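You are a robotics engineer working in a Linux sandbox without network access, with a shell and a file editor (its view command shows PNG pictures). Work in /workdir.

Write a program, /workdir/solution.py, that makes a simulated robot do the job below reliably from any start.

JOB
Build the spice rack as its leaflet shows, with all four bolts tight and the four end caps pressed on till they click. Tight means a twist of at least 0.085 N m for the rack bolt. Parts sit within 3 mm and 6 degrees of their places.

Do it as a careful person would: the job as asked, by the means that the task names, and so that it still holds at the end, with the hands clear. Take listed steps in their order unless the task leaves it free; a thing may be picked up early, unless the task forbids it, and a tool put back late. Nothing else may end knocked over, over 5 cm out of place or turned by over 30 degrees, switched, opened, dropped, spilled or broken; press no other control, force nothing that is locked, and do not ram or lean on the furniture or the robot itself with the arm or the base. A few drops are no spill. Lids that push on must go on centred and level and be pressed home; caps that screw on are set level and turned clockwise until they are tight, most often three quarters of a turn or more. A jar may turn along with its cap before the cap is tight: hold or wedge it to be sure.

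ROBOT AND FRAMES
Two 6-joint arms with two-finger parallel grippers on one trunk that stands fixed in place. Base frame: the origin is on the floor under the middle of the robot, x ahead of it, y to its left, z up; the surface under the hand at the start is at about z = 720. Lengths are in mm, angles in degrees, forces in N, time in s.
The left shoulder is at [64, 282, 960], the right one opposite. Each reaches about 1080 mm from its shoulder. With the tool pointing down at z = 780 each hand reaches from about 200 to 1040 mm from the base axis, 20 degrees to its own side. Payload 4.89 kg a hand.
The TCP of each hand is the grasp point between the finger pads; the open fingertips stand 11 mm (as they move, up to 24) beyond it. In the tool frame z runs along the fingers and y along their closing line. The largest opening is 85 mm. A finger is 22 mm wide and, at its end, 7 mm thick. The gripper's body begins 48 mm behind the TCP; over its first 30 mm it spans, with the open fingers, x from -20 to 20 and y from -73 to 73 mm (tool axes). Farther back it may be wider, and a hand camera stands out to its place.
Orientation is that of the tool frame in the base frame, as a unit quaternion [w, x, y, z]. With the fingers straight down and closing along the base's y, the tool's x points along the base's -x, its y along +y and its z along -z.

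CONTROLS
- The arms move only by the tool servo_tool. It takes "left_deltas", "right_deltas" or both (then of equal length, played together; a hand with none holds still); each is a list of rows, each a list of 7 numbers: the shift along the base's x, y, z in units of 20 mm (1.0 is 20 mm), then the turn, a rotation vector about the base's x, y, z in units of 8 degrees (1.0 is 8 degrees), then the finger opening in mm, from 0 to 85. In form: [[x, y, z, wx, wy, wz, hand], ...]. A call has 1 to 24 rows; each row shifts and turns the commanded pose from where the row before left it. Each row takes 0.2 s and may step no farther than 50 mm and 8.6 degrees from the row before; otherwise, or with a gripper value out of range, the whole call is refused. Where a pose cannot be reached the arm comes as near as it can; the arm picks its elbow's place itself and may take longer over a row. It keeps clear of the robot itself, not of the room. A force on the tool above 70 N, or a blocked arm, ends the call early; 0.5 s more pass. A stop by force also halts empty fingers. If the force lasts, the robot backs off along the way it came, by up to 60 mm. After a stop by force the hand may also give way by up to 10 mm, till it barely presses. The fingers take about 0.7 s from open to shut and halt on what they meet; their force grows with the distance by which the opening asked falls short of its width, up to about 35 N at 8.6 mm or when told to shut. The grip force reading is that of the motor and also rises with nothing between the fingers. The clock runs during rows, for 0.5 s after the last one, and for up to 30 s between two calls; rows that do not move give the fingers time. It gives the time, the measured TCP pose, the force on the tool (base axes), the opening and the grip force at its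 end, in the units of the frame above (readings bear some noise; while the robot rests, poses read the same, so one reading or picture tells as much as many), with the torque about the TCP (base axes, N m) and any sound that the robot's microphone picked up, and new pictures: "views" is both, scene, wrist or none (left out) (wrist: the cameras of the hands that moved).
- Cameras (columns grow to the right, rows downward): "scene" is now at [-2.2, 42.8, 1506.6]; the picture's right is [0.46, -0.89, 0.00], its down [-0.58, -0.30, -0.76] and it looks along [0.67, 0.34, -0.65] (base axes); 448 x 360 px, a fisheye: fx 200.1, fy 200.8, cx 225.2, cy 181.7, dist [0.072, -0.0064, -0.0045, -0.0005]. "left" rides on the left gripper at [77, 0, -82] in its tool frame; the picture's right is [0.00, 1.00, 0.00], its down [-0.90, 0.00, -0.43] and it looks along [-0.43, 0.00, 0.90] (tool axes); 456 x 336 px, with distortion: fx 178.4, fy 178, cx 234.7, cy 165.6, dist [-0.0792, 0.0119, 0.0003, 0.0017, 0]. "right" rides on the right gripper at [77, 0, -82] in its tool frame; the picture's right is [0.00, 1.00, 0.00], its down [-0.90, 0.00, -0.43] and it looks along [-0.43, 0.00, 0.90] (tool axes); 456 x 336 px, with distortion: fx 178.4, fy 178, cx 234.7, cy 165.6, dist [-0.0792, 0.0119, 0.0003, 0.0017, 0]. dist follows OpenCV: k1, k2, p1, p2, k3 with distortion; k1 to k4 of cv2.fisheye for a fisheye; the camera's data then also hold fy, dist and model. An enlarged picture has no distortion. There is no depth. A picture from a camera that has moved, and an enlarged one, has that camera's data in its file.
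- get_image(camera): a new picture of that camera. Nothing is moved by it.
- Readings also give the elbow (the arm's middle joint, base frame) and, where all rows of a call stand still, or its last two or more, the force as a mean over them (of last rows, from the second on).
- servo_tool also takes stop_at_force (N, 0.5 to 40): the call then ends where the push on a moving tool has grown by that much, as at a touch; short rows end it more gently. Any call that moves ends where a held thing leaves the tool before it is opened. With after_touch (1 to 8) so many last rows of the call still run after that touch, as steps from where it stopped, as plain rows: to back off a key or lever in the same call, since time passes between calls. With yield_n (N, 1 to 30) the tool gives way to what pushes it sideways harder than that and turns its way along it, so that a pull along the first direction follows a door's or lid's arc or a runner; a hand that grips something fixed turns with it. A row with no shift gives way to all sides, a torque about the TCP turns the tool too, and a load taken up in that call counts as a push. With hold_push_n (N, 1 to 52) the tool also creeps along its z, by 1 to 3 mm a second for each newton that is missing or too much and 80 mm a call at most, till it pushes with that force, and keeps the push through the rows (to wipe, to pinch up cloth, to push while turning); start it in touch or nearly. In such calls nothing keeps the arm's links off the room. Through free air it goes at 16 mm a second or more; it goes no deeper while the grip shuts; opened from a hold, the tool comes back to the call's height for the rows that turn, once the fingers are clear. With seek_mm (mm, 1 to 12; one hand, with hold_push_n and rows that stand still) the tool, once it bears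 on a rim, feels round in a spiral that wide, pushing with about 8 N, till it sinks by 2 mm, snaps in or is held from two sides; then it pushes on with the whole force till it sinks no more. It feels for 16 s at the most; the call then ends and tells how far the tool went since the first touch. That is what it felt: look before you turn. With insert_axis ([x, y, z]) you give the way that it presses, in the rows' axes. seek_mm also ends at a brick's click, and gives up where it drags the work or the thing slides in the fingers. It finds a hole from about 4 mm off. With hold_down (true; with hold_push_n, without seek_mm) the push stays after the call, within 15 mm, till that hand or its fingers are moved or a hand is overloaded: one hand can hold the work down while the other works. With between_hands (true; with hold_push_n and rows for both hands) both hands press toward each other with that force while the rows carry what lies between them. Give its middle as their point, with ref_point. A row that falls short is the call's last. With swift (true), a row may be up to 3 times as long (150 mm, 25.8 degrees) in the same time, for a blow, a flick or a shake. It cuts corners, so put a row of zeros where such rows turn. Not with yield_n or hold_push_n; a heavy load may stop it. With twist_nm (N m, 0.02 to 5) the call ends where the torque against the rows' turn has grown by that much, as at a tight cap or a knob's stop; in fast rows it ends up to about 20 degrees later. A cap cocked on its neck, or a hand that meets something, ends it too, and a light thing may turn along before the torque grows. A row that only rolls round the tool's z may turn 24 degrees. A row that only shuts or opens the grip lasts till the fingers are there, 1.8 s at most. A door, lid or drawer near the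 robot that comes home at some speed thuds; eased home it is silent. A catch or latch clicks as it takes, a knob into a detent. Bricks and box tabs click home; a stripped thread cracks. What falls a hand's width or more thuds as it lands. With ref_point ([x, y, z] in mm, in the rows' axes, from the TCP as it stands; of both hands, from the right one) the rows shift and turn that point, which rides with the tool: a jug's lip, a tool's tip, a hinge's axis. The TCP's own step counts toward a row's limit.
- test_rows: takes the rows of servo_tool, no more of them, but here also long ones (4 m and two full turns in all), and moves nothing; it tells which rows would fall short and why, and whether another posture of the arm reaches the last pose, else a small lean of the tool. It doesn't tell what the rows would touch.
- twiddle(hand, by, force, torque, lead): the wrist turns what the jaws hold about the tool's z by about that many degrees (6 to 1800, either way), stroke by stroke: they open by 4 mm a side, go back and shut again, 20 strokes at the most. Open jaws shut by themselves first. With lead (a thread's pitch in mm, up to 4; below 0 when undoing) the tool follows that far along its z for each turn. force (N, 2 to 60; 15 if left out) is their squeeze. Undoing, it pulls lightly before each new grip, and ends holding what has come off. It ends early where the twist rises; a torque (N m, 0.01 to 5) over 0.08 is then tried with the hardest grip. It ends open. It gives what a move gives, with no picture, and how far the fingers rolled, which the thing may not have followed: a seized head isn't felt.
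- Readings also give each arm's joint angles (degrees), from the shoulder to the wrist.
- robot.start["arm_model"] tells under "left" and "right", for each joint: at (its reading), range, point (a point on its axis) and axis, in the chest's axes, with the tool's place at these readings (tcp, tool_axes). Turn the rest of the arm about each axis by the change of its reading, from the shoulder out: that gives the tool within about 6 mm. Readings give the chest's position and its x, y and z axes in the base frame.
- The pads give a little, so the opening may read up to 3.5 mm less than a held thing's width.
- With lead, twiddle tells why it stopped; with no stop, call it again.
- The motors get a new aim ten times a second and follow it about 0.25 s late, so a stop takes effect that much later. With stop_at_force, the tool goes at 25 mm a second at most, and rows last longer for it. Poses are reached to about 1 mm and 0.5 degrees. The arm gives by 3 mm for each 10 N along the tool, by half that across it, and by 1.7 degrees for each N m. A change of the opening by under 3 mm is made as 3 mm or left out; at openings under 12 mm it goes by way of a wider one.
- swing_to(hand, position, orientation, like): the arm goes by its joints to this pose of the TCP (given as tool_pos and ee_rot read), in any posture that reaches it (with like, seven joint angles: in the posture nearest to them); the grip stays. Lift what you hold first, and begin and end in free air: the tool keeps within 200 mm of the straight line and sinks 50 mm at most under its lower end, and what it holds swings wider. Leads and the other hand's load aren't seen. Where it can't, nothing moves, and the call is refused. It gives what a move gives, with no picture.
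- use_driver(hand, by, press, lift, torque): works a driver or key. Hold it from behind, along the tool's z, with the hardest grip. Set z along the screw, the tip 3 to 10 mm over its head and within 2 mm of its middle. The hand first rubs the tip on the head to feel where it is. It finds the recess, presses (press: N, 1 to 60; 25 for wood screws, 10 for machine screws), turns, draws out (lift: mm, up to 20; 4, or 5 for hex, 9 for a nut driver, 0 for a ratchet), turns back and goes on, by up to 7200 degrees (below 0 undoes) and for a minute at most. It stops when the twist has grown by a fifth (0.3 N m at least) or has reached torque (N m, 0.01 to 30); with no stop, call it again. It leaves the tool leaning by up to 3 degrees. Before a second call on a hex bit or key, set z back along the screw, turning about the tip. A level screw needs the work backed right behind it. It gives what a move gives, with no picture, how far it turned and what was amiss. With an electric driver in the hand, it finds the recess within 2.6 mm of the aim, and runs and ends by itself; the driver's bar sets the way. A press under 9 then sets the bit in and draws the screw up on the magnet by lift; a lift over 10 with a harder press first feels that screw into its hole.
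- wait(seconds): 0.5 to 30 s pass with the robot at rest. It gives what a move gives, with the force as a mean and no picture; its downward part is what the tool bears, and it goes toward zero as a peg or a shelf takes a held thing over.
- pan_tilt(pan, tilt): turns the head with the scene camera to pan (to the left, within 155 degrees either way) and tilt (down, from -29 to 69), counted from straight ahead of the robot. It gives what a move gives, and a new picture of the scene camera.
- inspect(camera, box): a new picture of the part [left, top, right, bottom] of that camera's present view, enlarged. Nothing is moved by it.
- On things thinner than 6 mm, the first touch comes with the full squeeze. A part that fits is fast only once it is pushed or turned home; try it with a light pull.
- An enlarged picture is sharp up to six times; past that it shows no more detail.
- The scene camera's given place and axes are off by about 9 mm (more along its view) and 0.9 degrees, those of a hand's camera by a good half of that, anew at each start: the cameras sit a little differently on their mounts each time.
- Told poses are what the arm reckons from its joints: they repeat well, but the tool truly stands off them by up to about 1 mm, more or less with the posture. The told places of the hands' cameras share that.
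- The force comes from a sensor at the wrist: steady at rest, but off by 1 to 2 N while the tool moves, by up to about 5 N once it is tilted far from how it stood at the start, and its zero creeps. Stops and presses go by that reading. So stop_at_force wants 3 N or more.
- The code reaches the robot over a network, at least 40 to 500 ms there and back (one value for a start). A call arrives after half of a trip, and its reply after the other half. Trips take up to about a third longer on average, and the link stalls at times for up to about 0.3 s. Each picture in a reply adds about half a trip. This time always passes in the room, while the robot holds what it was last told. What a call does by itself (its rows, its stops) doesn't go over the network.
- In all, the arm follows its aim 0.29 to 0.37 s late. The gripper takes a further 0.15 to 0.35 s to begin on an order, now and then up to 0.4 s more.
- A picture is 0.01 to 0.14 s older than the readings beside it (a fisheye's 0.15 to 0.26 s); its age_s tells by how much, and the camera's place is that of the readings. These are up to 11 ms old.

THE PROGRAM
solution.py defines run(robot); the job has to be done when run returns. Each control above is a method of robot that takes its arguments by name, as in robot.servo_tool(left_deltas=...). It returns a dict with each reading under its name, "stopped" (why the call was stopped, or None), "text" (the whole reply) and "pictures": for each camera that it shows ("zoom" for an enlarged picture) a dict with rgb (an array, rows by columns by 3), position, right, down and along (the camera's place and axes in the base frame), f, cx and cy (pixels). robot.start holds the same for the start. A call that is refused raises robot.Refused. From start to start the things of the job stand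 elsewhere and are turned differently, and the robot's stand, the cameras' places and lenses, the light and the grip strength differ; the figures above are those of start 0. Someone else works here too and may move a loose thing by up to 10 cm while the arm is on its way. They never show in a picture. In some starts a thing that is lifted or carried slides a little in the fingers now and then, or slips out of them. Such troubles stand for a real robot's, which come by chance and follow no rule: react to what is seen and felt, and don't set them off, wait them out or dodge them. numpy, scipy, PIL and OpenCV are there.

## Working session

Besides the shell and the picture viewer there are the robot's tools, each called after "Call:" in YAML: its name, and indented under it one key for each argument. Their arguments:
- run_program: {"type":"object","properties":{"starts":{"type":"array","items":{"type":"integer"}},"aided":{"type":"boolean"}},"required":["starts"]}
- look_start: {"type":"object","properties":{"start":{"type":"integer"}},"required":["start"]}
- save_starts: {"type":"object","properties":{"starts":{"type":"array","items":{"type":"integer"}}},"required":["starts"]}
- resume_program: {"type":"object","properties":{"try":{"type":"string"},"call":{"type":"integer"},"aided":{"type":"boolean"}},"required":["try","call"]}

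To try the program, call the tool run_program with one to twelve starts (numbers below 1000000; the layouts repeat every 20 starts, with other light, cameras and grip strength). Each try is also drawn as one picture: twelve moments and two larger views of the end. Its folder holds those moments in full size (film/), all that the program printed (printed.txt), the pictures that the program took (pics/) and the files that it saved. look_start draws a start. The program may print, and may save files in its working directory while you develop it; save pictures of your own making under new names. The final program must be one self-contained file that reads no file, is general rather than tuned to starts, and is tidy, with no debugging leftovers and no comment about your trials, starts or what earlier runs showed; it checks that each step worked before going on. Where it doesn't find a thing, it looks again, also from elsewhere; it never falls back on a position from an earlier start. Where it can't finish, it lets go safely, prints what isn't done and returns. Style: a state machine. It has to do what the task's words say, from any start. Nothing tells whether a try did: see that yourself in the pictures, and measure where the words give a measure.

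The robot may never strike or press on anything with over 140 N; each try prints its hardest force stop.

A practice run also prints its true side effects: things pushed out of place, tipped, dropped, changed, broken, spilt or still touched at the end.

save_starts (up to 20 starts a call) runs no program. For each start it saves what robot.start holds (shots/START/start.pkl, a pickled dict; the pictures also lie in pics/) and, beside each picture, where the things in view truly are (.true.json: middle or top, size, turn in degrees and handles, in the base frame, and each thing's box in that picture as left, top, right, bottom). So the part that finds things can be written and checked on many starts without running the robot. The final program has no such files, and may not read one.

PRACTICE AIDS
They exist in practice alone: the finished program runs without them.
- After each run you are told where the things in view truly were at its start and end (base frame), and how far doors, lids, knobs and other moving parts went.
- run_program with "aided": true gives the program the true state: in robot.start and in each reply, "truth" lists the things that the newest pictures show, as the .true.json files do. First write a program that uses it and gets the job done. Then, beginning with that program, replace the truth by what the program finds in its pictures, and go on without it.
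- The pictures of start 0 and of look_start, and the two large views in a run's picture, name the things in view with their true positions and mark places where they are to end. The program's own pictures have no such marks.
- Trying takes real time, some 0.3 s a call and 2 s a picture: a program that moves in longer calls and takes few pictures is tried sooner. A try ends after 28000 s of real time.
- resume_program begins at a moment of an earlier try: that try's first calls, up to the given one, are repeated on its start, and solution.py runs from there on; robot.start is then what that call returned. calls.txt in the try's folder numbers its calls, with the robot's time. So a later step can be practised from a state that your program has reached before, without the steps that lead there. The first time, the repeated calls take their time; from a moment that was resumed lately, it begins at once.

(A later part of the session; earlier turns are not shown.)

```bash
cd /workdir && cat src/3_*.py src/4_*.py
```

```text
# ---------------------------------------------------------------- arms

class Links:
    """The lengths of an arm, taken from its model, to tell how far it has to stretch."""

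    def __init__(self, start, side):
        model = start["arm_model"][side]
        point, axis, tcp = np.array(model["point"]), np.array(model["axis"]), np.array(model["tcp"])
        across = axis[1]

        def in_plane(v):
            return float(np.linalg.norm(v - across * (v @ across)))

        self.shoulder = point[0] + start["chest position"]
        self.span = in_plane(point[3] - point[1]) + in_plane(point[4] - point[3])
        self.offset = float((point[5] - point[0]) @ across)
        self.wrist = abs(float((tcp - point[5]) @ axis[5]))
        self.hand = abs(float((tcp - point[5]) @ axis[6]))

    def wrist_joints(self, pose):
        """The middles of the three wrist joints at this tool pose, from the hand back."""
        centre = pose((0, 0, -self.hand))
        x, y, _ = centre - self.shoulder
        pan = math.atan2(y, x) - math.asin(self.offset / max(math.hypot(x, y), abs(self.offset)))
        across = np.array([-math.sin(pan), math.cos(pan), 0])
        forward = np.cross(pose.rot[:, 2], across)
        bend = centre - self.wrist * forward / np.linalg.norm(forward)
        return np.array([centre, bend, bend - self.offset * across])

    def roll(self, pose):
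        """The turn of the last joint at this tool pose, when it is reached from yaw 0."""
        centre, bend, _ = self.wrist_joints(pose)
        x, y, _ = (bend - centre) @ pose.rot
        return wrap(pose.yaw - math.degrees(math.atan2(y, x))) - pose.yaw

    def slack(self, pose):
        """How many mm the arm could stretch beyond this tool pose."""
        return self.span - float(np.linalg.norm(self.wrist_joints(pose)[-1] - self.shoulder))


@functools.cache
def hand_points(opening):
    """Points on the outside of the hand in the tool frame; those behind the fingers stand off a little."""
    half = opening / 2
    back, along_x, along_y = np.array([
        (0, 11, half + 7), (7, 11, half + 7), (8, 11, half + 13.5), (38, 11, half + 13.5), (45, 16, half + 30),
        (65, 23, 50 + opening / 4), (95, 26, 71 + opening / 10), (115, 34, 71), (135, 46, 51), (220, 55, 55)]).T
    points = []
    for depth in (0, 4, 7, *range(8, 220, 6)):
        x, y = np.interp(depth, back, along_x), np.interp(depth, back, along_y)
        z = tip_reach(opening) - depth
        across = np.linspace(half if depth < 45 else 0, y, 3 if depth < 45 else 7)
        for side in (-1, 1):
            points += [(u, side * y, z) for u in np.linspace(-x, x, 5)]
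            points += [(u, side * v, z) for u in (-x, x) for v in across[:-1]]
    camera = itertools.product(np.linspace(30, 105, 7), np.linspace(-28, 28, 5), (-68, -90, -112))
    return np.array([*points, *camera])


class Arm:
    """One arm with its gripper and camera. Heights count from the kit's board, as this arm feels it."""

    def __init__(self, robot, side):
        self.robot, self.side = robot, side
        self.reply = robot.start
        self.links = Links(robot.start, side)
        self.lens = robot.start["pictures"][side]
        self.level = BOARD_HEIGHT
        self.mount = np.zeros(6)
        self.calibrated = False
        self.clicks = 0
        self.camera = self.pose.inverse() @ camera_pose(self.lens).shifted(z=-self.level)
        self.aim = self.pose
        self.grip = min(85.0, self.read("opening"))

    def read(self, name):
        return self.reply[f"{self.side}_{name}"]

    @property
    def pose(self):
        w, x, y, z = self.read("ee_rot")
        return Pose(self.read("tool_pos"), Rotation.from_quat([x, y, z, w]).as_matrix()).shifted(z=-self.level)

    def slack(self, pose):
        return self.links.slack(pose.shifted(z=self.level))

    def wrist_joints(self, pose):
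        return self.links.wrist_joints(pose.shifted(z=self.level)) - (0, 0, self.level)

    def outward(self, point):
        way = (point - self.links.shoulder) * (1, 1, 0)
        return way / np.linalg.norm(way)

    def leaning(self, pose, pivot, slack=20.0):
        """The pose, leant about the pivot as far as the arm needs to reach it."""
        axis = np.cross(self.outward(pose.pos), (0, 0, 1))
        for angle in range(0, 41, 2):
            leant = pose.turned(pivot, axis * angle)
            if self.slack(leant) >= slack:
                return leant
        raise OutOfReach(f"the {self.side} arm does not reach {np.round(pose.pos)}")

    def drawn_in(self, pose):
        """The pose, drawn toward the shoulder as far as the arm needs to reach it."""
        for length in range(0, 400, 4):
            nearer = pose.shifted(*-length * self.outward(pose.pos))
            if self.slack(nearer) >= 3:
                return nearer
        raise OutOfReach(f"the {self.side} arm does not reach {np.round(pose.pos)}")

    def play(self, poses, **options):
        """Go through these poses, one a row. Gives the reason of a stop, or None."""
        for first in range(0, len(poses), 24):
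            rows = []
            for pose in poses[first:first + 24]:
                rows.append([*(pose.pos - self.aim.pos) / 20, *turn_vector(pose.rot @ self.aim.rot.T) / 8, self.grip])
                self.aim = pose
            self.reply = self.robot.servo_tool(**{f"{self.side}_deltas": np.array(rows).tolist()}, **options)
            self.clicks += bool(re.search("heard:.*(snap|click)", self.reply["text"]))
            if stop := self.reply["stopped"]:
                self.aim = self.pose
                if "left the tool" in stop:
                    raise Slipped("the part left the fingers")
                return stop
        return None

    def line(self, targets, step):
        """Poses along straight lines; the wrist turns through yaw 0, never through 180."""
        poses, last = [], self.aim
        for target in targets:
            ends = [np.r_[p.pos, p.yaw, turn_vector(hand_at(0, 0, 0, p.yaw).rot.T @ p.rot)] for p in (last, target)]
            change = ends[1] - ends[0]
            turning = abs(change[3]) + np.linalg.norm(change[4:])
            count = max(1, math.ceil(np.linalg.norm(change[:3]) / step), math.ceil(turning / 8))
            for k in range(1, count + 1):
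                v = ends[0] + change * k / count
                poses.append(self.drawn_in(Pose(v[:3], hand_at(0, 0, 0, v[3]).rot @ turn(v[4:]))))
            last = target
        return poses

    def move(self, *targets, step=40.0):
        """A move through free air."""
        for _ in range(2):
            poses = self.line(targets, step)
            if stop := self.play(poses + poses[-1:]):
                raise Trouble(f"a move was cut short: {stop}")
            if np.linalg.norm(self.pose.pos - targets[-1].pos) < 3:
                return
            self.aim, targets = self.pose, targets[-1:]
        raise Trouble(f"the {self.side} arm did not get to {np.round(targets[-1].pos)}")

    def travel(self, target, height):
        """Up to the height, across and down to the target."""
        above = [self.drawn_in(p.at_height(height)) for p in (self.aim, target) if p.pos[2] < height - 1]
        self.move(*above, target)

    def settle(self, target, within=0.4, lever=0.0):
        """Come down to the target anew till the readings agree; the arm ignores very small orders."""
        trim = np.zeros(3)
        for _ in range(4):
            miss = (target.pos - self.pose.pos) * (1, 1, 0)
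            twist = math.radians(abs(wrap(target.yaw - self.pose.yaw)))
            if np.linalg.norm(miss) <= within and twist * lever <= 1.3 * within:
                break
            trim += 0.5 * miss
            aim = target.shifted(*trim)
            self.move(Pose(aim.pos + (0, 0, 3), turn([0, 0, 1.2 if lever else 0]) @ aim.rot), aim)

        self.grip = opening
        self.play([self.aim])
        return self.read("opening")

    def feel_down(self, z, force=4.0, step=1.5, way=np.array([0, 0, 1])):
        """Go slowly down to this height; true if something pushed back by that force on the way."""
        end = self.aim.shifted(*way * (z - self.aim.pos[2]) / way[2])
        return self.play(self.line([end], step), stop_at_force=force) is not None

    def twiddle(self, **options):
        self.reply = self.robot.twiddle(hand=self.side, **options)
        self.aim, self.grip = self.pose, min(85.0, self.read("opening"))
        return self.reply

    def look(self, points, margin):
        """An enlarged picture of the region around these points."""
        around = np.reshape(points, (-1, 1, 3)) + plane_grid(margin, margin, margin).reshape(-1, 3)
        local = (self.pose @ self.camera @ nudge(self.mount)).inverse()(around.reshape(-1, 3))
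        flat = np.clip(local[:, :2] / np.maximum(local[:, 2:], 1.0), -1.6, 1.6)
        r2, (k1, k2) = (flat ** 2).sum(1, keepdims=True), self.lens["dist"][:2]
        pixels = (self.lens["cx"], self.lens["cy"]) + self.lens["f"] * flat * (1 + k1 * r2 + k2 * r2 ** 2)
        size = np.array(self.lens["rgb"].shape[1::-1])
        low, high = np.clip(pixels.min(0), 0, size), np.clip(pixels.max(0), 0, size)
        extent = size * np.clip(((high - low) / size).max(), 1 / 6, 1)
        low = np.clip((low + high - extent) / 2, 0, size - extent)
        box = [int(round(v)) for v in (*low, *(low + extent))]
        hand = hand_points(round(self.read("opening")))
        fingers = [self.pose(hand[(side * hand[:, 1] > 5) & (hand[:, 2] > -50)]) for side in (-1, 1)]
        return View(self.robot.inspect(camera=self.side, box=box)["pictures"]["zoom"], self.level, self.mount, fingers)


# ---------------------------------------------------------------- the kit
# The rack's frame lies on the board under the middle of the base, with y along the rack.
# A part's frame lies in the middle of its top, with x along it and y along the fingers' closing line.

PIN = Spot("light", 1, 0, 2.9, 5.5)
HOLE = Spot("wood", -1, 0, 3.5, 6.5)
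RING = Spot("light", 1, 4.0, 5.5, 8.0)
HEAD = Spot("light", 1, 0, 4.8, 8.0)


@dataclass(eq=False)
class Rest:
    """One way in which a part can lie."""
    roll: float        # about its x axis
    height: float      # of its origin over what it lies on
    period: int        # turn about the vertical after which it looks the same
    outline: list
    use: str = "bare"  # "held" or "pegged" in its holder, "bare" on the board, on the lower "slats", or to "tip" over

    def pose(self):
        """The part over the point on which it lies."""
        rot = turn([self.roll, 0, 0])
        x, y, _ = rot @ middle_of(self.outline)
        return Pose((-x, -y, self.height), rot)

    def size(self):
        return np.ptp(self.pose(corners_of(self.outline)), axis=0)


@dataclass(eq=False)
class Grasp:
    tool: Pose         # in the part's frame
    width: float
    opening: float     # of the fingers as they come down
    cost: float = 0.0
    rough: bool = False  # the part may turn in the fingers, so that this only does for moving it aside

    @property
    def least(self):
        """The opening that is read at least while the part is held."""
        return 3.0 if self.rough else self.width - 3.5


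@dataclass(eq=False)
class Kind:
    """What is known of one sort of part; lengths are in its own frame."""
    name: str
    look: str          # the channel in which it is high
    boxes: list        # the room that it takes
    rests: list        # the first is that in its holder
    on_rack: list      # its outline against the dark rack
    in_hand: list      # and as the camera sees it in the fingers,
    shown: list        # round these points
    entry: float       # height over its seat at which it can first touch
    leeway: float      # height over its seat up to which it may be let go
    lever: float       # distance of its fitting ends from the middle
    alike: list        # turns that leave it the same
    grasps: list       # of the upright part
    rescues: list = field(default_factory=list)  # grasps that turn it from one rest to another
    twins: list = field(default_factory=list)    # turns about its centre that hardly change its outline
    drop: float = 0.0  # height from which a rescue lets it slide into its holder

    @property
    def long(self):
        return self.lever > 60

    @property
    def large(self):
        return self.look in ("wood", "dark")

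    def points(self):
        return np.concatenate([lattice(box, 9) for box in self.boxes])

    def centre(self):
        return self.points.mean(0)

    def core(self):
        """Some points well within the part."""
        points = np.concatenate([lattice(box - 0.4 * np.ptp(box, axis=0).min() * np.sign(box - box.mean(0)) / 2, 7)
                                 for box in self.boxes])
        return np.random.default_rng(0).permutation(points)[:160]


def yaws(step):
    return [Pose(yaw=angle) for angle in range(0, 360, step)]


def grasps(width, openings, *tools):
    return [Grasp(tool, width, opening, 20 * k) for k, opening in enumerate(openings) for tool in tools]


def from_above(width, openings, depth, leans, shifts=(0,)):
    """Grasps with the lower corner of the fingertips at the depth; the first opening and shift are preferred."""
    found = []
    for lean, shift in itertools.product(leans, shifts):
        tool = tips_at(shift + np.clip(0.3 * lean, -4, 4), 0, 11 * math.sin(math.radians(abs(lean))) - depth, lean)
        for grasp in grasps(width, openings, tool @ Pose((0, 0, tip_reach(0) - tip_reach(width)))):
            found.append(replace(grasp, cost=grasp.cost + 0.4 * abs(shift - shifts[0])))
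    return found


def pinches(outline, pose):
    """Rough grasps straight down on a small part that lies at this pose, from all sides."""
    corners, found = pose(corners_of(outline)), []
    for turned in yaws(15):
        local = turned.inverse()(corners)
        low, high = local.min(0), local.max(0)
        (x, y, _), width = (low + high) / 2, high[1] - low[1]
        for shift, z in itertools.product((0, -7, 7), (low[2] + 1, high[2] - 7)):
            tool = pose.inverse() @ turned @ tips_at(x + shift, y, z)
            found.append(Grasp(tool, width, width + 3.5, 25 + width + abs(shift) + z - low[2], rough=True))
    return found


def rod_piece(radius, start, end):
    return Solid(circles((radius, start), (radius, end))[:, [2, 0, 1]], "glint")


SLAT_BODY = [Solid(rounded(108, 9, 14, 0.8), "wood")]
SLAT_HOLES = [disc(x, 0, 0, 3.5, -1) for x in (-90, 90)]
SLAT = Kind("slat", "wood", [block(108, 9, (-14, 0))],
            [Rest(0, 14, 180, SLAT_BODY + SLAT_HOLES), Rest(90, 9, 180, SLAT_BODY, "tip")],
            SLAT_BODY, SLAT_BODY, shown=[(-108, 0, 0), (-50, 0, 0)], entry=11, leeway=5.5, lever=90, alike=yaws(180),
            grasps=from_above(18, (27, 22), 7, range(-16, 1, 4), (-6, -45, 45, -85, 85)),
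            twins=[(roll, 0, 0) for roll in range(30, 360, 30)])

FRAME_RINGS = [(-18, 0, 0), (18, 0, 0)]
FRAME_TOPS = RING.solids(FRAME_RINGS)
FRAME_BARS = [block(41, 9.25, (-18, 0)), block(41, 9.25, (-82, -64))]
FRAME_POSTS = [block(9.25, 9.25, (-122, 23)) + (x, 0, 0) for x in (-50, 50)]
FRAME_PRONGS = [block(2.9, 9.25, (23, 38)) + (x, 0, 0) for x in (-56.35, -43.65, 43.65, 56.35)]
FRAME_BODY = [Solid(box, "dark") for box in FRAME_BARS + FRAME_POSTS + FRAME_PRONGS]
FRAME_FLAT_GRASPS = [replace(grasp, tool=Pose((x, 9.25, z), turn([-90, 0, 0])) @ turned @ grasp.tool)
                     for x, z, first in ((0, -9, 0), (0, -73, 0), (-50, -41, 1), (50, -41, 1))
                     for turned in yaws(90)[first::2] for grasp in from_above(18.5, (30,), 15, (0, 20, -20))]
FRAME = Kind("side frame", "dark", FRAME_BARS + [block(9.25, 9.25, (-122, 38)) + (x, 0, 0) for x in (-50, 50)],
             [Rest(0, 122, 180, FRAME_TOPS, "pegged"), Rest(0, 122, 180, FRAME_BODY + FRAME_TOPS),
              Rest(90, 9.25, 360, FRAME_BODY, "slats")],
             FRAME_TOPS, FRAME_TOPS, shown=[(18, 0, 0), (-50, 0, 38)], entry=22, leeway=6, lever=50,
             alike=yaws(180), twins=[(0, 180, 0)], grasps=from_above(18.5, (36,), 17, range(-24, 25, 3)),
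             rescues=grasps(18.5, (32, 24), *(Pose((x, 0, 0), yaw=90) @ tips_at(side * depth, 0, 19, side * lean)
                                              for x in (-50, 50) for side in (-1, 1)
                                              for depth, lean in ((2.5, 60), (0.2, 45)))) + FRAME_FLAT_GRASPS)

SHELF_PINS = [(x, y, 15.3) for x in (-90, 90) for y in (-17, 17)]
SHELF_TOPS = [disc(*pin, 2.7, 1) for pin in SHELF_PINS]
SHELF_BOXES = [block(148.5, 39.5, (-9, 0)), block(121, (-39.5, -36.5), (0, 12)), block(121, (36.5, 39.5), (0, 12))]
SHELF_BODY = [Solid(box, "dark") for box in SHELF_BOXES]
SHELF = Kind("upper shelf", "dark", SHELF_BOXES, [Rest(0, 9, 180, SHELF_TOPS, "held"), Rest(0, 9, 180, SHELF_BODY + SHELF_TOPS)],
             SHELF_TOPS, SHELF_TOPS, shown=SHELF_PINS[:2], entry=44, leeway=6, lever=135, alike=yaws(180),
             twins=[(180, 0, 0)],
             grasps=from_above(79, (85,), 2, range(-12, 1, 4), (0, -45, 45)))

BOLT_BODY = [Solid(circles((5, 0), (5, -6)), "glint"), Solid(circles((3, -6), (3, -16.5), (2.5, -17)), "glint")]
BOLT = Kind("bolt", "glint", [block(5, 5, (-6, 0)), block(3, 3, (-17, -6))],
            [Rest(0, 6, 1, [Solid(circles((4.8, 0)), "wood", -1)], "held"), Rest(77, 6.2, 360, BOLT_BODY),
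             Rest(180, 0, 1, BOLT_BODY[::-1], "tip")],
            [disc(0, 0, 0, 4.7, 1)], [disc(0, 0, 0, 4.7, 1), disc(0, 0, 0, 3.0, -1)], shown=[(0, 0, 0), (0, 0, -17)],
            entry=5.5, leeway=1.2, lever=0, alike=yaws(15), drop=6.5,
            grasps=from_above(10, (18, 14), 5.2, range(0, 19, 3)),
            rescues=grasps(10, (20, 14), tips_at(-5.2, 0, -7.05, 25), tips_at(4.4, 0, -4, 77), tips_at(-4.4, 0, -4, -77)))

ROD_COLLARS = [rod_piece(6, 120.3 * end, 124.5 * end) for end in (-1, 1)]
ROD_ENDS = ROD_COLLARS + [rod_piece(3, a * end, b * end) for a, b in ((70, 119), (126, 144.5)) for end in (-1, 1)]
ROD = Kind("guard rod", "glint", [block(144.5, 3, 3), block((-124.5, -120.3), 6, 6), block((120.3, 124.5), 6, 6)],
           [Rest(0, 6, 180, ROD_ENDS, "held"), Rest(0, 6, 180, [rod_piece(3, -144.5, 144.5), *ROD_COLLARS])],
           ROD_ENDS, ROD_ENDS, shown=[(-140, 0, 0), (-100, 0, 0)], entry=18, leeway=4.5, lever=130,
           alike=[flip @ Pose(rot=turn([roll, 0, 0])) for flip in yaws(180) for roll in range(-25, 26, 5)],
           grasps=from_above(6, (15, 12), 5, [0], (-30, 0, 30, -60, 60)),
           rescues=from_above(6, (15, 12), 5, [0], (-107, 107)))

CAP_TOP = [Solid(rounded(9.25, 9.25, 11.6, 1.5), "teal")]
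CAP_BODY = CAP_TOP + [Solid(np.r_[block(7, 7, (-16.5, -11.6)), block(5.6, 5.6, (-19, -18))], "teal")]
CAP = Kind("end cap", "teal", [block(9.25, 9.25, (-19, 0))],
           [Rest(0, 11.6, 90, CAP_TOP, "held"), Rest(0, 19, 90, CAP_BODY), Rest(90, 9.25, 360, CAP_BODY),
            Rest(180, 0, 90, CAP_BODY)],
           CAP_TOP, CAP_TOP, shown=[(0, 0, 0), (0, 0, -19)], entry=6, leeway=3, lever=10, alike=yaws(90), drop=2.5,
           grasps=from_above(18.5, (29, 23), 8.5, range(-21, 22, 3)),
           rescues=grasps(18.5, (29, 23), tips_at(-1.5, 0, -8, 30), tips_at(1.5, 0, -7, -150), tips_at(5, 0, -5.8, 90),
                          tips_at(-5, 0, -5.8, -90), tips_at(0, 0, -3, 180)))

# Where the board holds the parts; each is searched for round there before it is taken.
STOCK = [*((SLAT, Pose((-165 + 36 * k, 295, 20), yaw=90)) for k in range(5)),
         *((FRAME, Pose((72, y, 122))) for y in (260, 350)),
         (SHELF, Pose((-140, 0, 17), yaw=90)),
         *((BOLT, Pose((-160 + 35 * k, -365, 22))) for k in range(4)),
         *((ROD, Pose((-20, y, 19))) for y in (-200, -240)),
         *((CAP, Pose((-155 + 48 * k, -302, 22))) for k in range(4))]
BOARD = block((-190, 148), 418, (-15, 0))
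FIXTURES = {
    "plain": [BOARD, block(1000, 1000, (-80, -15)),                                              # table
              block((170, 400), 270, (0, 100)), block((210, 400), 270, (0, 330))],               # leaflet
    "dark": [block(65, 150, (0, 8)), *(block(2, 121, (0, 20)) + (x, 0, 0) for x in (-63, 63))],  # base
    "wood": [*(block(4.5, 90, (0, 14)) + (x, 0, 0) for x in (-71.5, 71.5)),                      # holders
             *(block(40, 5, (0, 14)) + (0, y, 0) for y in (-157, 157)),
             *(block((-183, -3), 5, (0, 6)) + (0, y, 0) for y in (245, 345)),
             *(block((-183, -97), 6, (0, 8)) + (0, y, 0) for y in (-60, 60)),
             *(block(7, 7, (0, 14)) + (x, y, 0) for x in (22, 122) for y in (260, 350)),
             *(block(4, (-255, -187), (0, 22)) + (x, 0, 0) for x in (-110, 70)),
             block((-178, -40), (-378, -353), (0, 16)), block((-174, 5), (-318, -287), (0, 10.4)),
             block((50, 90), (-353, -317), (0, 45)), block((58, 82), (-368, -302), (45, 102))]}  # hex key
BOLT_TRAVEL, CAP_TRAVEL = 5.6, 1.3


@dataclass
class Job:
    """One thing to do: an action on a part of a kind at a seat, and the marks by which the rack is found for it."""
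    action: str
    kind: Kind
    seat: Pose
    spot: Spot
    marks: list


def leaflet():
    """The jobs in the leaflet's order; within a step, the seats farthest from the stock come first."""
    lower, upper = (34, 0, -34), (17, -17)
    ends = (135, -135)

    def pairs(xs, y, z):
        return [(x, side * y, z) for x in xs for side in (-1, 1)]

    jobs = [Job("fit", SLAT, Pose((x, 0, 27), yaw=90), PIN, pairs(lower[k:], 90, 23.3)) for k, x in enumerate(lower)]
    jobs += [Job("fit", FRAME, Pose((0, y, 130)), HOLE, pairs(lower, 90, 27)) for y in ends[::-1]]
    jobs += [Job("fit", SHELF, Pose((0, 0, 133), yaw=90), RING, pairs((18, -18), 135, 130))]
    for action in ("fit", "tighten"):
        jobs += [Job(action, BOLT, Pose((x, y, 139 + BOLT_TRAVEL)), PIN, pairs(upper, 90, 148.3))
                 for y in ends for x in (18, -18)]
    jobs += [Job("fit", SLAT, Pose((x, 0, 152), yaw=90), PIN, pairs(upper[k:], 90, 148.3)) for k, x in enumerate(upper)]
    jobs += [Job("fit", ROD, Pose((x, 0, 156), yaw=90), HEAD, pairs((18, -18), 135, 139)) for x in (50, -50)]
    for y in ends:
        jobs += [Job(action, CAP, Pose((x, y, 179.6 + CAP_TRAVEL)), HEAD, [(18, y, 139), (-18, y, 139)])
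                 for action in ("fit", "press") for x in (50, -50)]
    return jobs


def board_pattern(points):
    """How dark and how wooden the full board is at these points of the rack's frame."""
    def covers(pose, box):
        local = pose.inverse()(points)[..., :2]
        return np.all((local > box[0, :2]) & (local < box[-1, :2]), -1)

    dark = covers(Pose(), block(65, 150, 0)) | covers(Pose((-140, 0, 0)), block(40, 149, 0))
    wood = covers(Pose((-83, -302, 0)), block(92, 15, 0)) | covers(Pose((-108, -365, 0)), block(70, 13, 0))
    for kind, pose in STOCK:
        if kind is SLAT:
            wood |= covers(pose, block(108, 11, 0))
    return dark.astype(np.float32), wood.astype(np.float32), covers(Pose((-20, 0, 0)), block(170, 420, 0))


def find_board(view):
    """The rack's frame as the head camera sees it, and how well the picture matches."""
    cell, middle = 5.0, Pose((700, 0, 0))
    grid = middle(plane_grid(700, 900, cell)) + (0, 0, 14)
    light, wood = view.sample("light", grid), view.sample("wood", grid)
    best = (-1.0, middle)
    for angle in range(-30, 31, 2):
        dark, wooden, window = board_pattern(Pose(yaw=-angle)(plane_grid(380, 480, cell)))
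        offset, score = peak((likeness(light, -dark, window) + likeness(wood, wooden, window)) / 2)
        if score > best[0]:
            best = (score, middle @ Pose((*offset * cell, 0), yaw=angle))
    return best[1], best[0]
```

```bash
cd /workdir && cat src/5_*.py
```

```text
# ---------------------------------------------------------------- the bench

@dataclass(eq=False)
class Part:
    kind: Kind
    pose: Pose
    rest: Rest
    home: Pose             # its place in its holder
    seat: Pose = None      # in the rack, once it is fitted
    state: str = "stock"   # "stock", "astray", "missing" (to be searched for) or "lost"
    failed: list = field(default_factory=list)  # places and grasps that did not work on it
    drags: int = 0

    @property
    def outline(self):
        return (self.rest if self.rest.roll else self.kind.rests[0]).outline


@dataclass
class Plan:
    """An arm's way with a part: the grasp, and the part's pose at the start and the goal as that grasp counts it."""
    arm: Arm
    part: Part
    grasp: Grasp
    start: Pose
    goal: Pose
    rest: Rest = None      # at the goal, if that is not the part's seat


class Bench:
    """Where the board, the rack and the parts are known to be, and the ways of moving the parts among them."""

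    def __init__(self, pose):
        self.board = self.rack = pose
        self.aligned = False
        self.parts = [Part(kind, pose @ place, kind.rests[0], pose @ place) for kind, place in STOCK]

    def move_board(self, pose):
        for part in self.parts:
            part.pose = part.home = pose @ self.board.inverse() @ part.home
        self.board = self.rack = pose

    def place_of(self, part):
        return self.rack @ part.seat if part.seat else part.pose

    def loose(self, kind, *states):
        return [part for part in self.parts if part.kind is kind and not part.seat and part.state in states]

    def known(self, without):
        return [part for part in self.parts if part is not without and part.state in ("stock", "astray")]

    def taken(self, part, pose):
        """Whether another part of this kind is known to lie there, or a long one along the same line."""
        middle, half = middle_of(part.kind.on_rack), part.kind.lever * part.kind.long
        ends = pose(middle + [(-half, 0, 0), (half, 0, 0)])
        for place in (self.place_of(other) for other in self.known(part) if other.kind is part.kind):
            along, across, up = Pose(place(middle), yaw=place.heading).inverse()(ends).T
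            if abs(along.mean()) < half + 8 and np.abs(across).max() < 8 and abs(up.mean()) < 60:
                return True
        return False

    def in_rack(self, part):
        """Whether some of the part is over the rack's base."""
        return bool(np.all(np.abs(self.rack.inverse()(part.pose(part.kind.points))[:, :2]) < (65, 150), 1).any())

    def things(self, without):
        """Pose, boxes and look of each known thing."""
        return [*((self.board, boxes, look) for look, boxes in FIXTURES.items()),
                *((self.place_of(part), part.kind.boxes, part.kind.look) for part in self.known(without))]

    def distance(self, points, without=None):
        """The least distance of these points from the known things; below zero within them."""
        least = math.inf
        for pose, boxes, _ in self.things(without):
            x, y, z = pose.inverse()(points).T
            for (x0, y0, z0), *_, (x1, y1, z1) in boxes:
                least = min(least, np.maximum.reduce([x0 - x, x - x1, y0 - y, y - y1, z0 - z, z - z1]).min())
        return least

    def discount(self, part, views):
        """Leave the known things out of these views, so that the part stands out."""
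        scenery = [(pose(box), look) for pose, boxes, look in self.things(part) for box in boxes if look != "plain"]
        scenery.sort(key=lambda piece: piece[0][:, 2].max())
        for view in views:
            view.discount(part.kind.look, scenery, self.board(lattice(BOARD * (1, 1, 0), 10)))

    def places_round(self, trail):
        """Places from which the table and the fitted shelf are searched: the trail, then the nearest to it first."""
        grid = [place for place in self.board(lattice(block((-160, 230), 455, 0), 130))
                if self.distance([place + (0, 0, 300)]) > 0]
        if any(part.kind is SHELF and part.seat for part in self.parts):
            grid += [*self.rack([(0, -65, 127), (0, 65, 127)])]
        places = []
        grid.sort(key=lambda place: min(apart(place, point) for point in trail))
        for place in [point * (1, 1, 0) for point in trail] + grid:
            if all(np.linalg.norm(place - other) > 40 for other in places):
                places.append(place)
        return places

    def can_lie(self, part, rest, pose):
        """Whether the part can be there: not within a known thing, and a small one sunk in only where a hole is."""
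        if self.taken(part, pose):
            return False
        if rest.use != "held":
            return self.distance([pose(middle_of(rest.outline))], part) > 1
        holes = [other.home.pos for other in self.parts if other.kind is part.kind]
        return part.kind.long or pose.pos[2] > 120 or any(np.linalg.norm(hole - pose.pos) < 10 for hole in holes)

    def identify(self, part, views, starts):
        """The best fit of the part to these views from pairs of a rest and a pose, with its rest."""
        fits = [(Fit(part.pose), part.rest)]

        def consider(rest, pose, vector, reach, handicap=0.0):
            fit = fit_outline(views, rest.outline, pose.turned(pose(middle_of(rest.outline)), vector), reach)
            if self.can_lie(part, rest, fit.pose):
                fits.append((replace(fit, score=fit.score - handicap), rest))
            return max(fits, key=lambda result: result[0].score)

        for rest, pose in starts:
            long, wide, _ = rest.size > 60
            reach = (3, 3, 22, 12 * wide, 10 * long, 0 if rest.period == 1 else 3 if long else 15)
            for angle in range(0, rest.period, 180 if long else 30):
                consider(rest, pose, (0, 0, angle), reach)
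            for along in (-8, 8) if long else ():
                consider(rest, pose @ Pose((along, 0, 0)), (0, 0, 0), reach)
        upright, rest = max(fits, key=lambda result: result[0].score)
        if max(rest.size) < 60 and 0.45 < upright.share < 0.9:
            for turned in yaws(90):
                consider(rest, upright.pose, turned((22, 0, 0)) @ Pose(yaw=-upright.pose.heading).rot,
                         (2, 2, 3, 12, 12, 8), 0.15)
        return max(fits, key=lambda result: result[0].score)

    def identify_large(self, part, views, middle, reach):
        """The best fit of a large part, at any slant within reach of this point, with its rest."""
        kind, fits = part.kind, [(Fit(part.pose), part.rest)]
        self.discount(part, views)
        bounds = [*((v - reach, v + reach) for v in middle[:2]), (-10, 210), (-20, 200), (-50, 50), (-200, 200)]
        region = fit_region(views, kind.boxes - kind.centre, kind.core - kind.centre, bounds)
        for twin in [(0, 0, 0), *kind.twins] if region.share > 0.1 else ():
            pose = region.pose @ Pose(rot=turn(twin)) @ Pose(-kind.centre)
            rest = min(reversed(kind.rests), key=lambda rest: abs(rest.roll - pose.angles[0]))
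            if abs(rest.roll - pose.angles[0]) < 50:
                fits.append((fit_outline(views, rest.outline, pose, 5), rest))
        return max(fits, key=lambda result: result[0].score)

    def has_room(self, arm, tool, opening, margin, without=None):
        """Whether hand and wrist can come down to this pose."""
        if self.distance(arm.wrist_joints(tool), without) < 65:
            return False
        points = tool(hand_points(round(opening)))
        return all(self.distance(points + back * way_out(tool), without) > margin for back in (0, 20, 45, 80))

    @staticmethod
    def holds(arm, kind, pose, grasp):
        """The ways to count the part's pose so that the arm reaches it with this grasp, with costs, cheapest first."""
        found = []
        for alike in kind.alike[:1] if grasp.rough else kind.alike:
            tool = pose @ alike @ grasp.tool
            if tool.tilt > 64 or abs(tool.yaw) > 172 or abs(arm.links.roll(tool)) > 160:
                continue
            if (slack := arm.slack(tool.shifted(z=kind.entry + 25))) > 4:
                cost = 0.25 * tool.tilt + 0.01 * tool.tilt ** 2 + 0.01 * abs(tool.yaw - 1) + 0.3 * max(0, 25 - slack)
                found.append((cost, pose @ alike))
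        return sorted(found, key=lambda hold: hold[0])

    def choose_plan(self, starts, goal, arms, rest=None, rough=False):
        """The least strained way to bring one part from its start to the goal without touching anything, or None.

        The first of the arms is preferred. With a rest, the goal is not the part's seat and more grasps will do.
        """
        def first_clear(arm, holds, part, grasp, opening):
            clear = (hold for hold in holds if self.has_room(arm, hold[1] @ grasp.tool, opening, 0.3, part))
            return next(clear, (math.inf, None))

        first, options = next(iter(starts)), []
        kind = first.kind
        grasps = kind.grasps + kind.rescues * bool(rest)
        if rough and rest.use == "bare" and kind.lever < 30:
            grasps += pinches(rest.outline, starts[first])
        for arm, grasp in itertools.product(arms, grasps):
            ends = self.holds(arm, kind, goal, grasp)
            for part, pose in starts.items() if ends else ():
                if begins := self.holds(arm, kind, pose, grasp):
                    failures = sum(1 + (np.linalg.norm(begins[0][1](grasp.tool.pos) - place) < 20) + (other is grasp)
                                   for place, other in part.failed)
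                    extra = grasp.cost + 15 * failures + 1.5 * (arm is not arms[0])
                    extra += 0.002 * apart(pose.pos, goal.pos) + 0.01 * apart((pose.pos + goal.pos) / 2, arm.links.shoulder)
                    options.append((begins[0][0] + ends[0][0] + extra, extra, arm, part, grasp, begins, ends))
        least, plan = math.inf, None
        for bound, extra, arm, part, grasp, begins, ends in sorted(options, key=lambda option: option[0]):
            if bound >= least:
                break
            start_cost, start = first_clear(arm, begins, part, grasp, grasp.opening)
            goal_cost, end = first_clear(arm, ends if start else [], part, grasp, grasp.width + 5)
            if start_cost + goal_cost + extra < least:
                least, plan = start_cost + goal_cost + extra, Plan(arm, part, grasp, start, end, rest)
        return plan

    def lay_downs(self, part, rest):
        """Poses in which the part can be laid down in this rest: its holder, and free places, the nearest first."""
        ways = [Pose(yaw=self.board.yaw + angle) @ rest.pose for angle in range(0, rest.period, 45)]
        if rest.use == "held":
            yield part.home.shifted(z=part.kind.drop)
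        if rest.use == "slats":
            yield from (way.shifted(*self.rack((0, 20, 27))) for way in ways)
        spots, used = self.board(lattice(block((-150, 120), 390, 0), 30)) if rest.use == "bare" else [], []
        for spot in sorted(spots, key=lambda spot: apart(spot, part.pose.pos)):
            if all(apart(spot, other) > 55 for other in used):
                poses = (way.shifted(*spot) for way in ways)
                if poses := [pose for pose in poses if self.is_free(pose(part.kind.points) * (1, 1, 0), part)]:
                    used.append(spot)
                    yield from poses

    def is_free(self, footprint, part):
        return self.on_board(footprint) and self.distance(footprint + (0, 0, 20), part) > 19

    def on_board(self, points):
        local = self.board.inverse()(points)[:, :2]
        return bool(np.all((local > BOARD[0, :2]) & (local < BOARD[-1, :2])))

    def rescue_plan(self, part, seat, arms):
        """A way to lay the part down in an earlier rest, or else somewhere from where it can go on; or None."""
        def leads_on(pose, rest):
            if not rest.roll:
                return self.choose_plan({part: pose}, seat, arms)
            return rest is not part.rest or any(self.choose_plan({part: pose}, goal, arms, earlier)
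                                                for earlier, goal in stations)

        stations = []
        for rest in part.kind.rests[:part.kind.rests.index(part.rest) + 1]:
            keep = rest.roll or not stations
            for goal in itertools.islice((pose for pose in self.lay_downs(part, rest) if leads_on(pose, rest)), 16):
                if plan := self.choose_plan({part: part.pose}, goal, arms, rest, rest is part.rest):
                    return plan
                stations += [(rest, goal)] * bool(keep and rest is not part.rest)
        return None

    def drag_path(self, part, arm):
        """A path for the shut fingertips that draws the part into the open or tips it over, or None."""
        rest, options = part.rest, []
        level = part.pose @ rest.pose.inverse()
        corners = rest.pose(rest.outline[0].corners)
        top = corners[corners[:, 2] > corners[:, 2].max() - 0.3]
        points = part.pose(part.kind.points)
        for heading, (length, lead) in itertools.product(range(0, 360, 45), ((14, 3.5), (28, 1.5))):
            way = Pose(yaw=heading)((1, 0, 0))
            if rest.use == "tip":
                pivot = way * (rest.pose(corners_of(rest.outline)) @ way).max()
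                edge = Pose(top.mean(0) + way * ((top - top.mean(0)) @ way).max())
                path = [edge.turned(pivot, np.cross((0, 0, angle), way)).pos + lead * way for angle in range(0, 61, 5)]
                if np.linalg.norm(pivot) > 12:
                    continue
            else:
                path = np.linspace(top.mean(0), top.mean(0) + length * way, length // 2 + 1)
            shift = level.rot @ way * length
            tool = arm.leaning(Pose(level(path[0]), yaw=wrap(level.heading + heading + 90, 180)) @ tips_at(0, 0, 0),
                               level(path[0]), 10)
            tools = [tool.shifted(*level.rot @ (point - path[0])) for point in path]
            low = np.maximum(points, (-math.inf, -math.inf, points[:, 2].min() + 3))
            if all(self.distance(low + shift * share, part) > -1.5 for share in (0.3, 0.6, 1)) and all(
                    self.has_room(arm, tool.shifted(z=5), 0, 1, part) for tool in (tools[0], tools[-1])):
                high = np.maximum(points, (-math.inf, -math.inf, max(points[:, 2].max(), level.pos[2] + 16))) + shift
                room = min(self.distance(high, part), 14) + 20 * self.on_board(high.mean(0, keepdims=True) + shift)
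                options.append((room - 0.05 * length, tools))
        options.sort(key=lambda option: -option[0])
        return options[part.drags % len(options)][1] if options else None
```

```bash
cd /workdir && sed -n 1,300p src/6_*.py
```

```text
# ---------------------------------------------------------------- the work

CLEAR_HEIGHT = 228.0
APPROACH = 24.0
SEARCH_REACH = 70
MOST_ATTEMPTS = 40
TORQUES = (0.14, 0.12, 0.105)
TRIES = [(0, 0, 0), (1, 0, 0), (-1, 0, 0), (0, 1, 0), (0, -1, 0), (0, 0, 1), (0, 0, -1), (2, 0, 0), (-2, 0, 0)]
CALIBRATION_VIEWS = [(40, 0, 170, 0), (0, 30, 170, 90), (0, 0, 75, 90), (20, 80, 75, 0), (77, 0, 75, 0),
                     (20, -80, 75, 0), (0, 0, 75, -90), (0, -30, 170, -90)]


class Builder:
    """The state machine. Each state is a method that returns the next state."""

    def __init__(self, robot):
        self.robot = robot
        self.arms = [Arm(robot, "left"), Arm(robot, "right")]
        self.arm = None      # the one at work
        self.bench = None
        self.jobs = leaflet()
        self.attempts = 0    # at the present job
        self.plan = None
        self.held = None     # the part's pose in the tool's frame
        self.gap = 0.0       # by which the last part was felt to stand over its goal
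        self.trail = []      # where a part was last known to be

    def run(self):
        state = self.find_kit
        while state:
            try:
                state = state()
            except (Trouble, self.robot.Refused) as trouble:
                state = self.after_trouble(trouble)

    @property
    def job(self):
        return self.jobs[0]

    @property
    def seat(self):
        return self.bench.rack @ self.job.seat

    # ------------------------------------------------------------ the arms

    def use(self, arm):
        """Let this arm work, with the other one out of its way."""
        if self.arm not in (None, arm):
            self.park(self.arm)
        self.arm = arm

    def park(self, arm):
        arm.travel(hand_at(380, math.copysign(640, arm.links.shoulder[1]), 315), 315)

    def ready_arms(self):
        """The calibrated arms, the one at work first."""
        return sorted((arm for arm in self.arms if arm.calibrated), key=lambda arm: arm is not self.arm)

    def use_arm_for(self, point):
        self.use(max(self.ready_arms() or [self.arm], key=lambda arm: min(arm.slack(hand_at(*point)), 120)))

    def touch(self, place):
        """Feel for a top with the shut fingertips; gives its height over the place."""
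        arm = self.arm
        tool = arm.leaning(place @ tips_at(0, 0, 0), place.pos, 15)
        arm.grip = 0.0
        arm.travel(tool.shifted(z=40), CLEAR_HEIGHT if apart(arm.aim.pos, tool.pos) > 10 else 0)
        arm.move(tool.shifted(z=14))
        arm.feel_down(tool.pos[2] - 12)
        return arm.pose.pos[2] - tool.pos[2] - 7 * math.sin(math.radians(tool.tilt))

    def gauge(self, place):
        """Touch a top and lift the fingers off it again."""
        gap = self.touch(place)
        self.arm.move(self.arm.aim.shifted(z=40), step=15)
        return gap

    # ------------------------------------------------------------ seeing

    def overlook(self, centre, heading, height):
        """Bring the camera over a point, with the picture's columns along the heading or against it."""
        headings = sorted({wrap(heading), wrap(heading + 180)}, key=abs)
        for rise in range(0, 200, 25):
            for yaw in (yaw for yaw in headings if abs(yaw) < 110):
                tool = self.arm.leaning(Pose(centre, yaw=yaw) @ hand_at(60, 0, height + rise - 82), centre)
                if self.bench.has_room(self.arm, tool, self.arm.grip, 12):
                    return self.arm.travel(tool, CLEAR_HEIGHT)
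        raise OutOfReach("there is no room to look")

    def view_of(self, outline, pose, reach=0, heading=0):
        """Look down on the place of a part, with a long part's length across the picture."""
        corners = pose(corners_of(outline))
        middle = pose(middle_of(outline))
        radius = np.linalg.norm(corners - middle, axis=1).max()
        if radius > 60:
            heading += pose.heading + 90
        self.overlook(middle, heading, 135 + 0.45 * radius + 1.3 * reach)
        return self.arm.look(corners, 14 + reach)

    def measure(self, kind, outline, guess, reach, heading=0):
        """Look at a part that is expected within reach of the guess, on the same level."""
        turns = min(10.0, math.degrees(reach / kind.lever)) if kind.lever else 0
        view = self.view_of(outline, guess, heading=heading)
        return fit_outline([view], outline, guess, (reach, reach, 0, 0, 0, turns))

    def survey_rack(self):
        """Measure where the rack stands, by the marks of the present job; true if they were seen."""
        bench, spot, marks = self.bench, self.job.spot, np.array(self.job.marks, float)
        ends = [end for end in (marks[marks[:, 1] < 0], marks[marks[:, 1] > 0]) if len(end)]
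        for reach in (0, 25, 110) if bench.aligned else (25, 110):
            rack = bench.rack
            if reach:
                self.overlook(rack(marks.mean(0)), rack.yaw, 200 + reach)
                view = self.arm.look(rack(marks), reach + 10)
                rack, score = search_pattern(view, spot.solids(marks), rack, reach, reach / 4)[0]
                if score < 0.35:
                    continue
            seen = []
            for end in sorted(ends, key=lambda end: apart(rack(end[0]), self.arm.pose.pos)):
                self.overlook(rack(end.mean(0)), rack.yaw, 140)
                seen.append(spot.sightings(self.arm.look(rack(end), 16), end, rack, 6))
            if all(seen) and sum(map(len, seen)) >= max(2, 0.7 * len(marks)):
                rack, miss = fit_marks(sum(seen, []), rack)
                if miss < 0.8:
                    if not bench.aligned:
                        bench.move_board(rack)
                    bench.rack, bench.aligned = rack, True
                    return True
        return False

    def look_again(self, part):
        """Measure a part where it was; one from the stock that is not there is missing."""
        fit = self.measure(part.kind, part.outline, part.pose, 7 if part.state == "stock" else 2)
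        if fit.share > 0.6 and not self.bench.taken(part, fit.pose):
            part.pose = fit.pose
        elif part.state == "stock":
            part.state, self.trail = "missing", [part.pose.pos]

    def views_round(self, part, middle, points):
        """Pictures of a place from three sides, as far as nothing is in the way. The camera is over it at first."""
        arm, top, views = self.arm, self.arm.aim, []
        height = (top @ arm.camera).pos[2] - middle[2]
        for angles in ((100, 70), (0, 30, -30), (-100, -70)):
            for angle in angles:
                tool = arm.leaning(top.shifted(*Pose(yaw=top.yaw + angle)((-0.6 * height, 0, 0))), middle)
                sight = np.linspace(middle, (tool @ arm.camera).pos, 30)[2:]
                if self.bench.distance(sight, part) > 3 and self.bench.has_room(arm, tool, arm.grip, 12):
                    arm.travel(tool, CLEAR_HEIGHT)
                    views.append(arm.look(points, 26))
                    break
        return views

    def examine(self, part, seen_as, guess):
        """Find out from several sides whether the part lies near the guess, and how. True if it does."""
        self.use_arm_for(guess.pos)
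        self.arm.grip = 85.0
        above = self.view_of(seen_as.outline, guess, 12)
        level, starts = guess @ seen_as.pose.inverse(), []
        for rest in part.kind.rests:
            if abs(rest.height - seen_as.height) < 50:
                pose = Pose(level.pos, yaw=level.heading) @ rest.pose
                pose, score = search_pattern(above, rest.outline, pose, 16, min(rest.period / 2, 1200 / rest.size.max()))[0]
                if score > 0.3 and not self.bench.taken(part, pose):
                    starts.append((score, rest, pose))
        if not starts:
            return False
        _, rest, pose = max(starts, key=lambda start: start[0])
        views = [above, *self.views_round(part, pose(middle_of(rest.outline)), pose(corners_of(rest.outline)))]
        fit, rest = self.bench.identify(part, views, [start[1:] for start in starts])
        if len(views) < 2 or fit.share < 0.9 - 0.07 * len(views):
            return False
        ground = fit.pose @ rest.pose.inverse()
        gap = self.bench.distance([ground.pos], part)
        rise = -gap if abs(gap) < 2 and ground.tilt > 172 else 0
        if part.kind is ROD:
            rise = self.gauge(Pose(fit.pose.pos + (0, 0, 3), yaw=wrap(fit.pose.heading, 180)))
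            if rise < -11:
                return False
        part.pose, part.rest, part.state = fit.pose.shifted(z=rise), rest, "astray"
        return True

    def trace(self, part, place):
        """Find a large part round this place however it lies, first from afar, then from near by. True if it is there."""
        kind, heading = part.kind, 0
        middle, points = place + (0, 0, 30), place + block(220, 220, 0)
        for reach, height in ((120, 340), (25, 240)):
            self.use_arm_for(middle)
            self.arm.grip = 85.0
            self.overlook(middle, heading, height)
            views = [self.arm.look(points, 25), *self.views_round(part, middle, points)]
            fit, rest = self.bench.identify_large(part, views, middle, reach)
            if len(views) < 2 or not fit.share:
                return False
            middle, points, heading = fit.pose(kind.centre), fit.pose(kind.points), fit.pose.heading + 90
        if fit.share < 0.55:
            return False
        part.pose = fit.pose.rolled(kind.centre, rest.roll) if kind is SLAT else fit.pose
        part.rest, part.state = rest, "astray"
        return True

    def search_at(self, part, place, tried):
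        """Examine what looks like the part round this place, but for the spots already tried. True if it is found."""
        rests, level = part.kind.rests, Pose(place + (0, 0, 6), yaw=part.pose.heading)
        self.use_arm_for(place)
        self.arm.grip = 85.0
        view = self.view_of(rests[0].outline, level @ rests[0].pose, SEARCH_REACH + 0.4 * part.kind.lever)
        finds = [(score, rest, pose) for rest in rests
                 for pose, score in search_pattern(view, rest.outline, level @ rest.pose, SEARCH_REACH, rest.period // 2)
                 if score > 0.4 and not self.bench.taken(part, pose)]
        for _, rest, pose in sorted(finds, key=lambda find: -find[0])[:8]:
            middle = pose(middle_of(rest.outline))
            if all(apart(middle, other) > 10 for other in tried):
                tried.append(middle)
                if self.examine(part, rest, pose):
                    return True
        return False

    def search(self, part, count):
        """Look for a part where it was, then at so many places round its trail. True if it is found."""
        large, tried = part.kind.large, []
        with contextlib.suppress(OutOfReach):
            if not large and self.examine(part, part.rest, part.pose):
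                return True
        for place in self.bench.places_round(self.trail)[:count]:
            with contextlib.suppress(OutOfReach):
                if self.trace(part, place) if large else self.search_at(part, place, tried):
                    return True
        return False

    # ------------------------------------------------------------ states: getting ready

    def find_kit(self):
        for arm in self.arms:
            self.park(arm)
        for pan, tilt in ((0, 48), (15, 42), (-15, 42), (0, 58)):
            height, width = self.robot.pan_tilt(pan=pan, tilt=tilt)["pictures"]["scene"]["rgb"].shape[:2]
            box = [round(v) for v in (0.12 * width, 0.22 * height, 0.88 * width, 0.78 * height)]
            view = View(self.robot.inspect(camera="scene", box=box)["pictures"]["zoom"], BOARD_HEIGHT)
            pose, score = find_board(view)
            if score > 0.5:
                self.bench = Bench(pose)
                return self.next_job
        raise Trouble("the kit is not seen")

    def calibrate(self):
        """Measure how the camera sits on the hand and how high the board is, at the rings of a side frame."""
        arm, bench, rings = self.arm, self.bench, np.array(FRAME_RINGS, float)
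        frames = sorted((bench.place_of(part) for part in bench.parts if part.kind is FRAME),
                        key=lambda pose: -arm.slack(hand_at(*pose.pos)))
        guess, seen, values = frames[self.attempts // 4 % 2], [], np.zeros(10)

        def placed(v):
            return guess @ Pose(v[6:9], yaw=v[9])

        def misses(v):
            points = placed(v)(rings)
            return np.concatenate([(View(picture, arm.level, v[:6]).on_level(pixels, points[0, 2]) - points)[:, :2]
                                   for picture, pixels in seen]).ravel()

        def solve(height_weight):
            weights = np.array([0.02, 0.02, 0.02, 0.2, 0.2, 0.2, 0.003, 0.003, height_weight, 0.01])
            v = least_squares(lambda v: np.r_[misses(v), weights * v], values, loss="soft_l1", f_scale=0.3).x
            arm.mount = v[:6]
            return v

        arm.grip, arm.mount = 85.0, np.zeros(6)
        for x, y, z, yaw in CALIBRATION_VIEWS:
            pose = placed(values)
            arm.travel(arm.leaning(pose @ hand_at(x, y, z, yaw), pose.pos), 0 if seen else CLEAR_HEIGHT)
            reach = (44 if self.attempts < 7 else 90, 25, 12)[min(len(seen), 2)]
            view = arm.look(pose(rings), reach + 8)
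            found, _ = max((search_pattern(view, FRAME.on_rack, pose.shifted(z=dz), reach, 6)[0]
                            for dz in range(-12, 13, 4)), key=lambda result: result[1])
            pairs = RING.sightings(view, rings, found)
            if len(pairs) == 2:
                seen.append((view.picture, view.project([point for _, point in pairs])))
                values = solve(0.02)
            elif not seen:
                raise Trouble("the side frame is not seen")
        if len(seen) < len(CALIBRATION_VIEWS) - 1 or np.abs(misses(values)).max() > 1.5:
            raise Trouble("the pictures of the side frame do not agree")
        arm.grip = 10.0
        top = placed(values) @ tips_at(0, 0, 0)
        arm.move(top.shifted(z=70), top.shifted(z=14))
        if not arm.feel_down(top.pos[2] - 20):
            raise Trouble("the side frame is not felt")
        felt = arm.pose.pos[2] - tip_reach(0) - guess.pos[2]
        arm.move(top.shifted(z=70), step=20)
        arm.level += felt
        arm.aim = arm.aim.shifted(z=-felt)
        values[8] = 0
        shift = placed(solve(100.0)).pos - guess.pos
        if not bench.aligned:
            bench.move_board(bench.board.shifted(*shift[:2]))
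        arm.calibrated, self.attempts = True, 0
        return self.next_job

    def next_job(self):
        self.attempts += 1
        if not self.jobs or self.attempts > MOST_ATTEMPTS:
```

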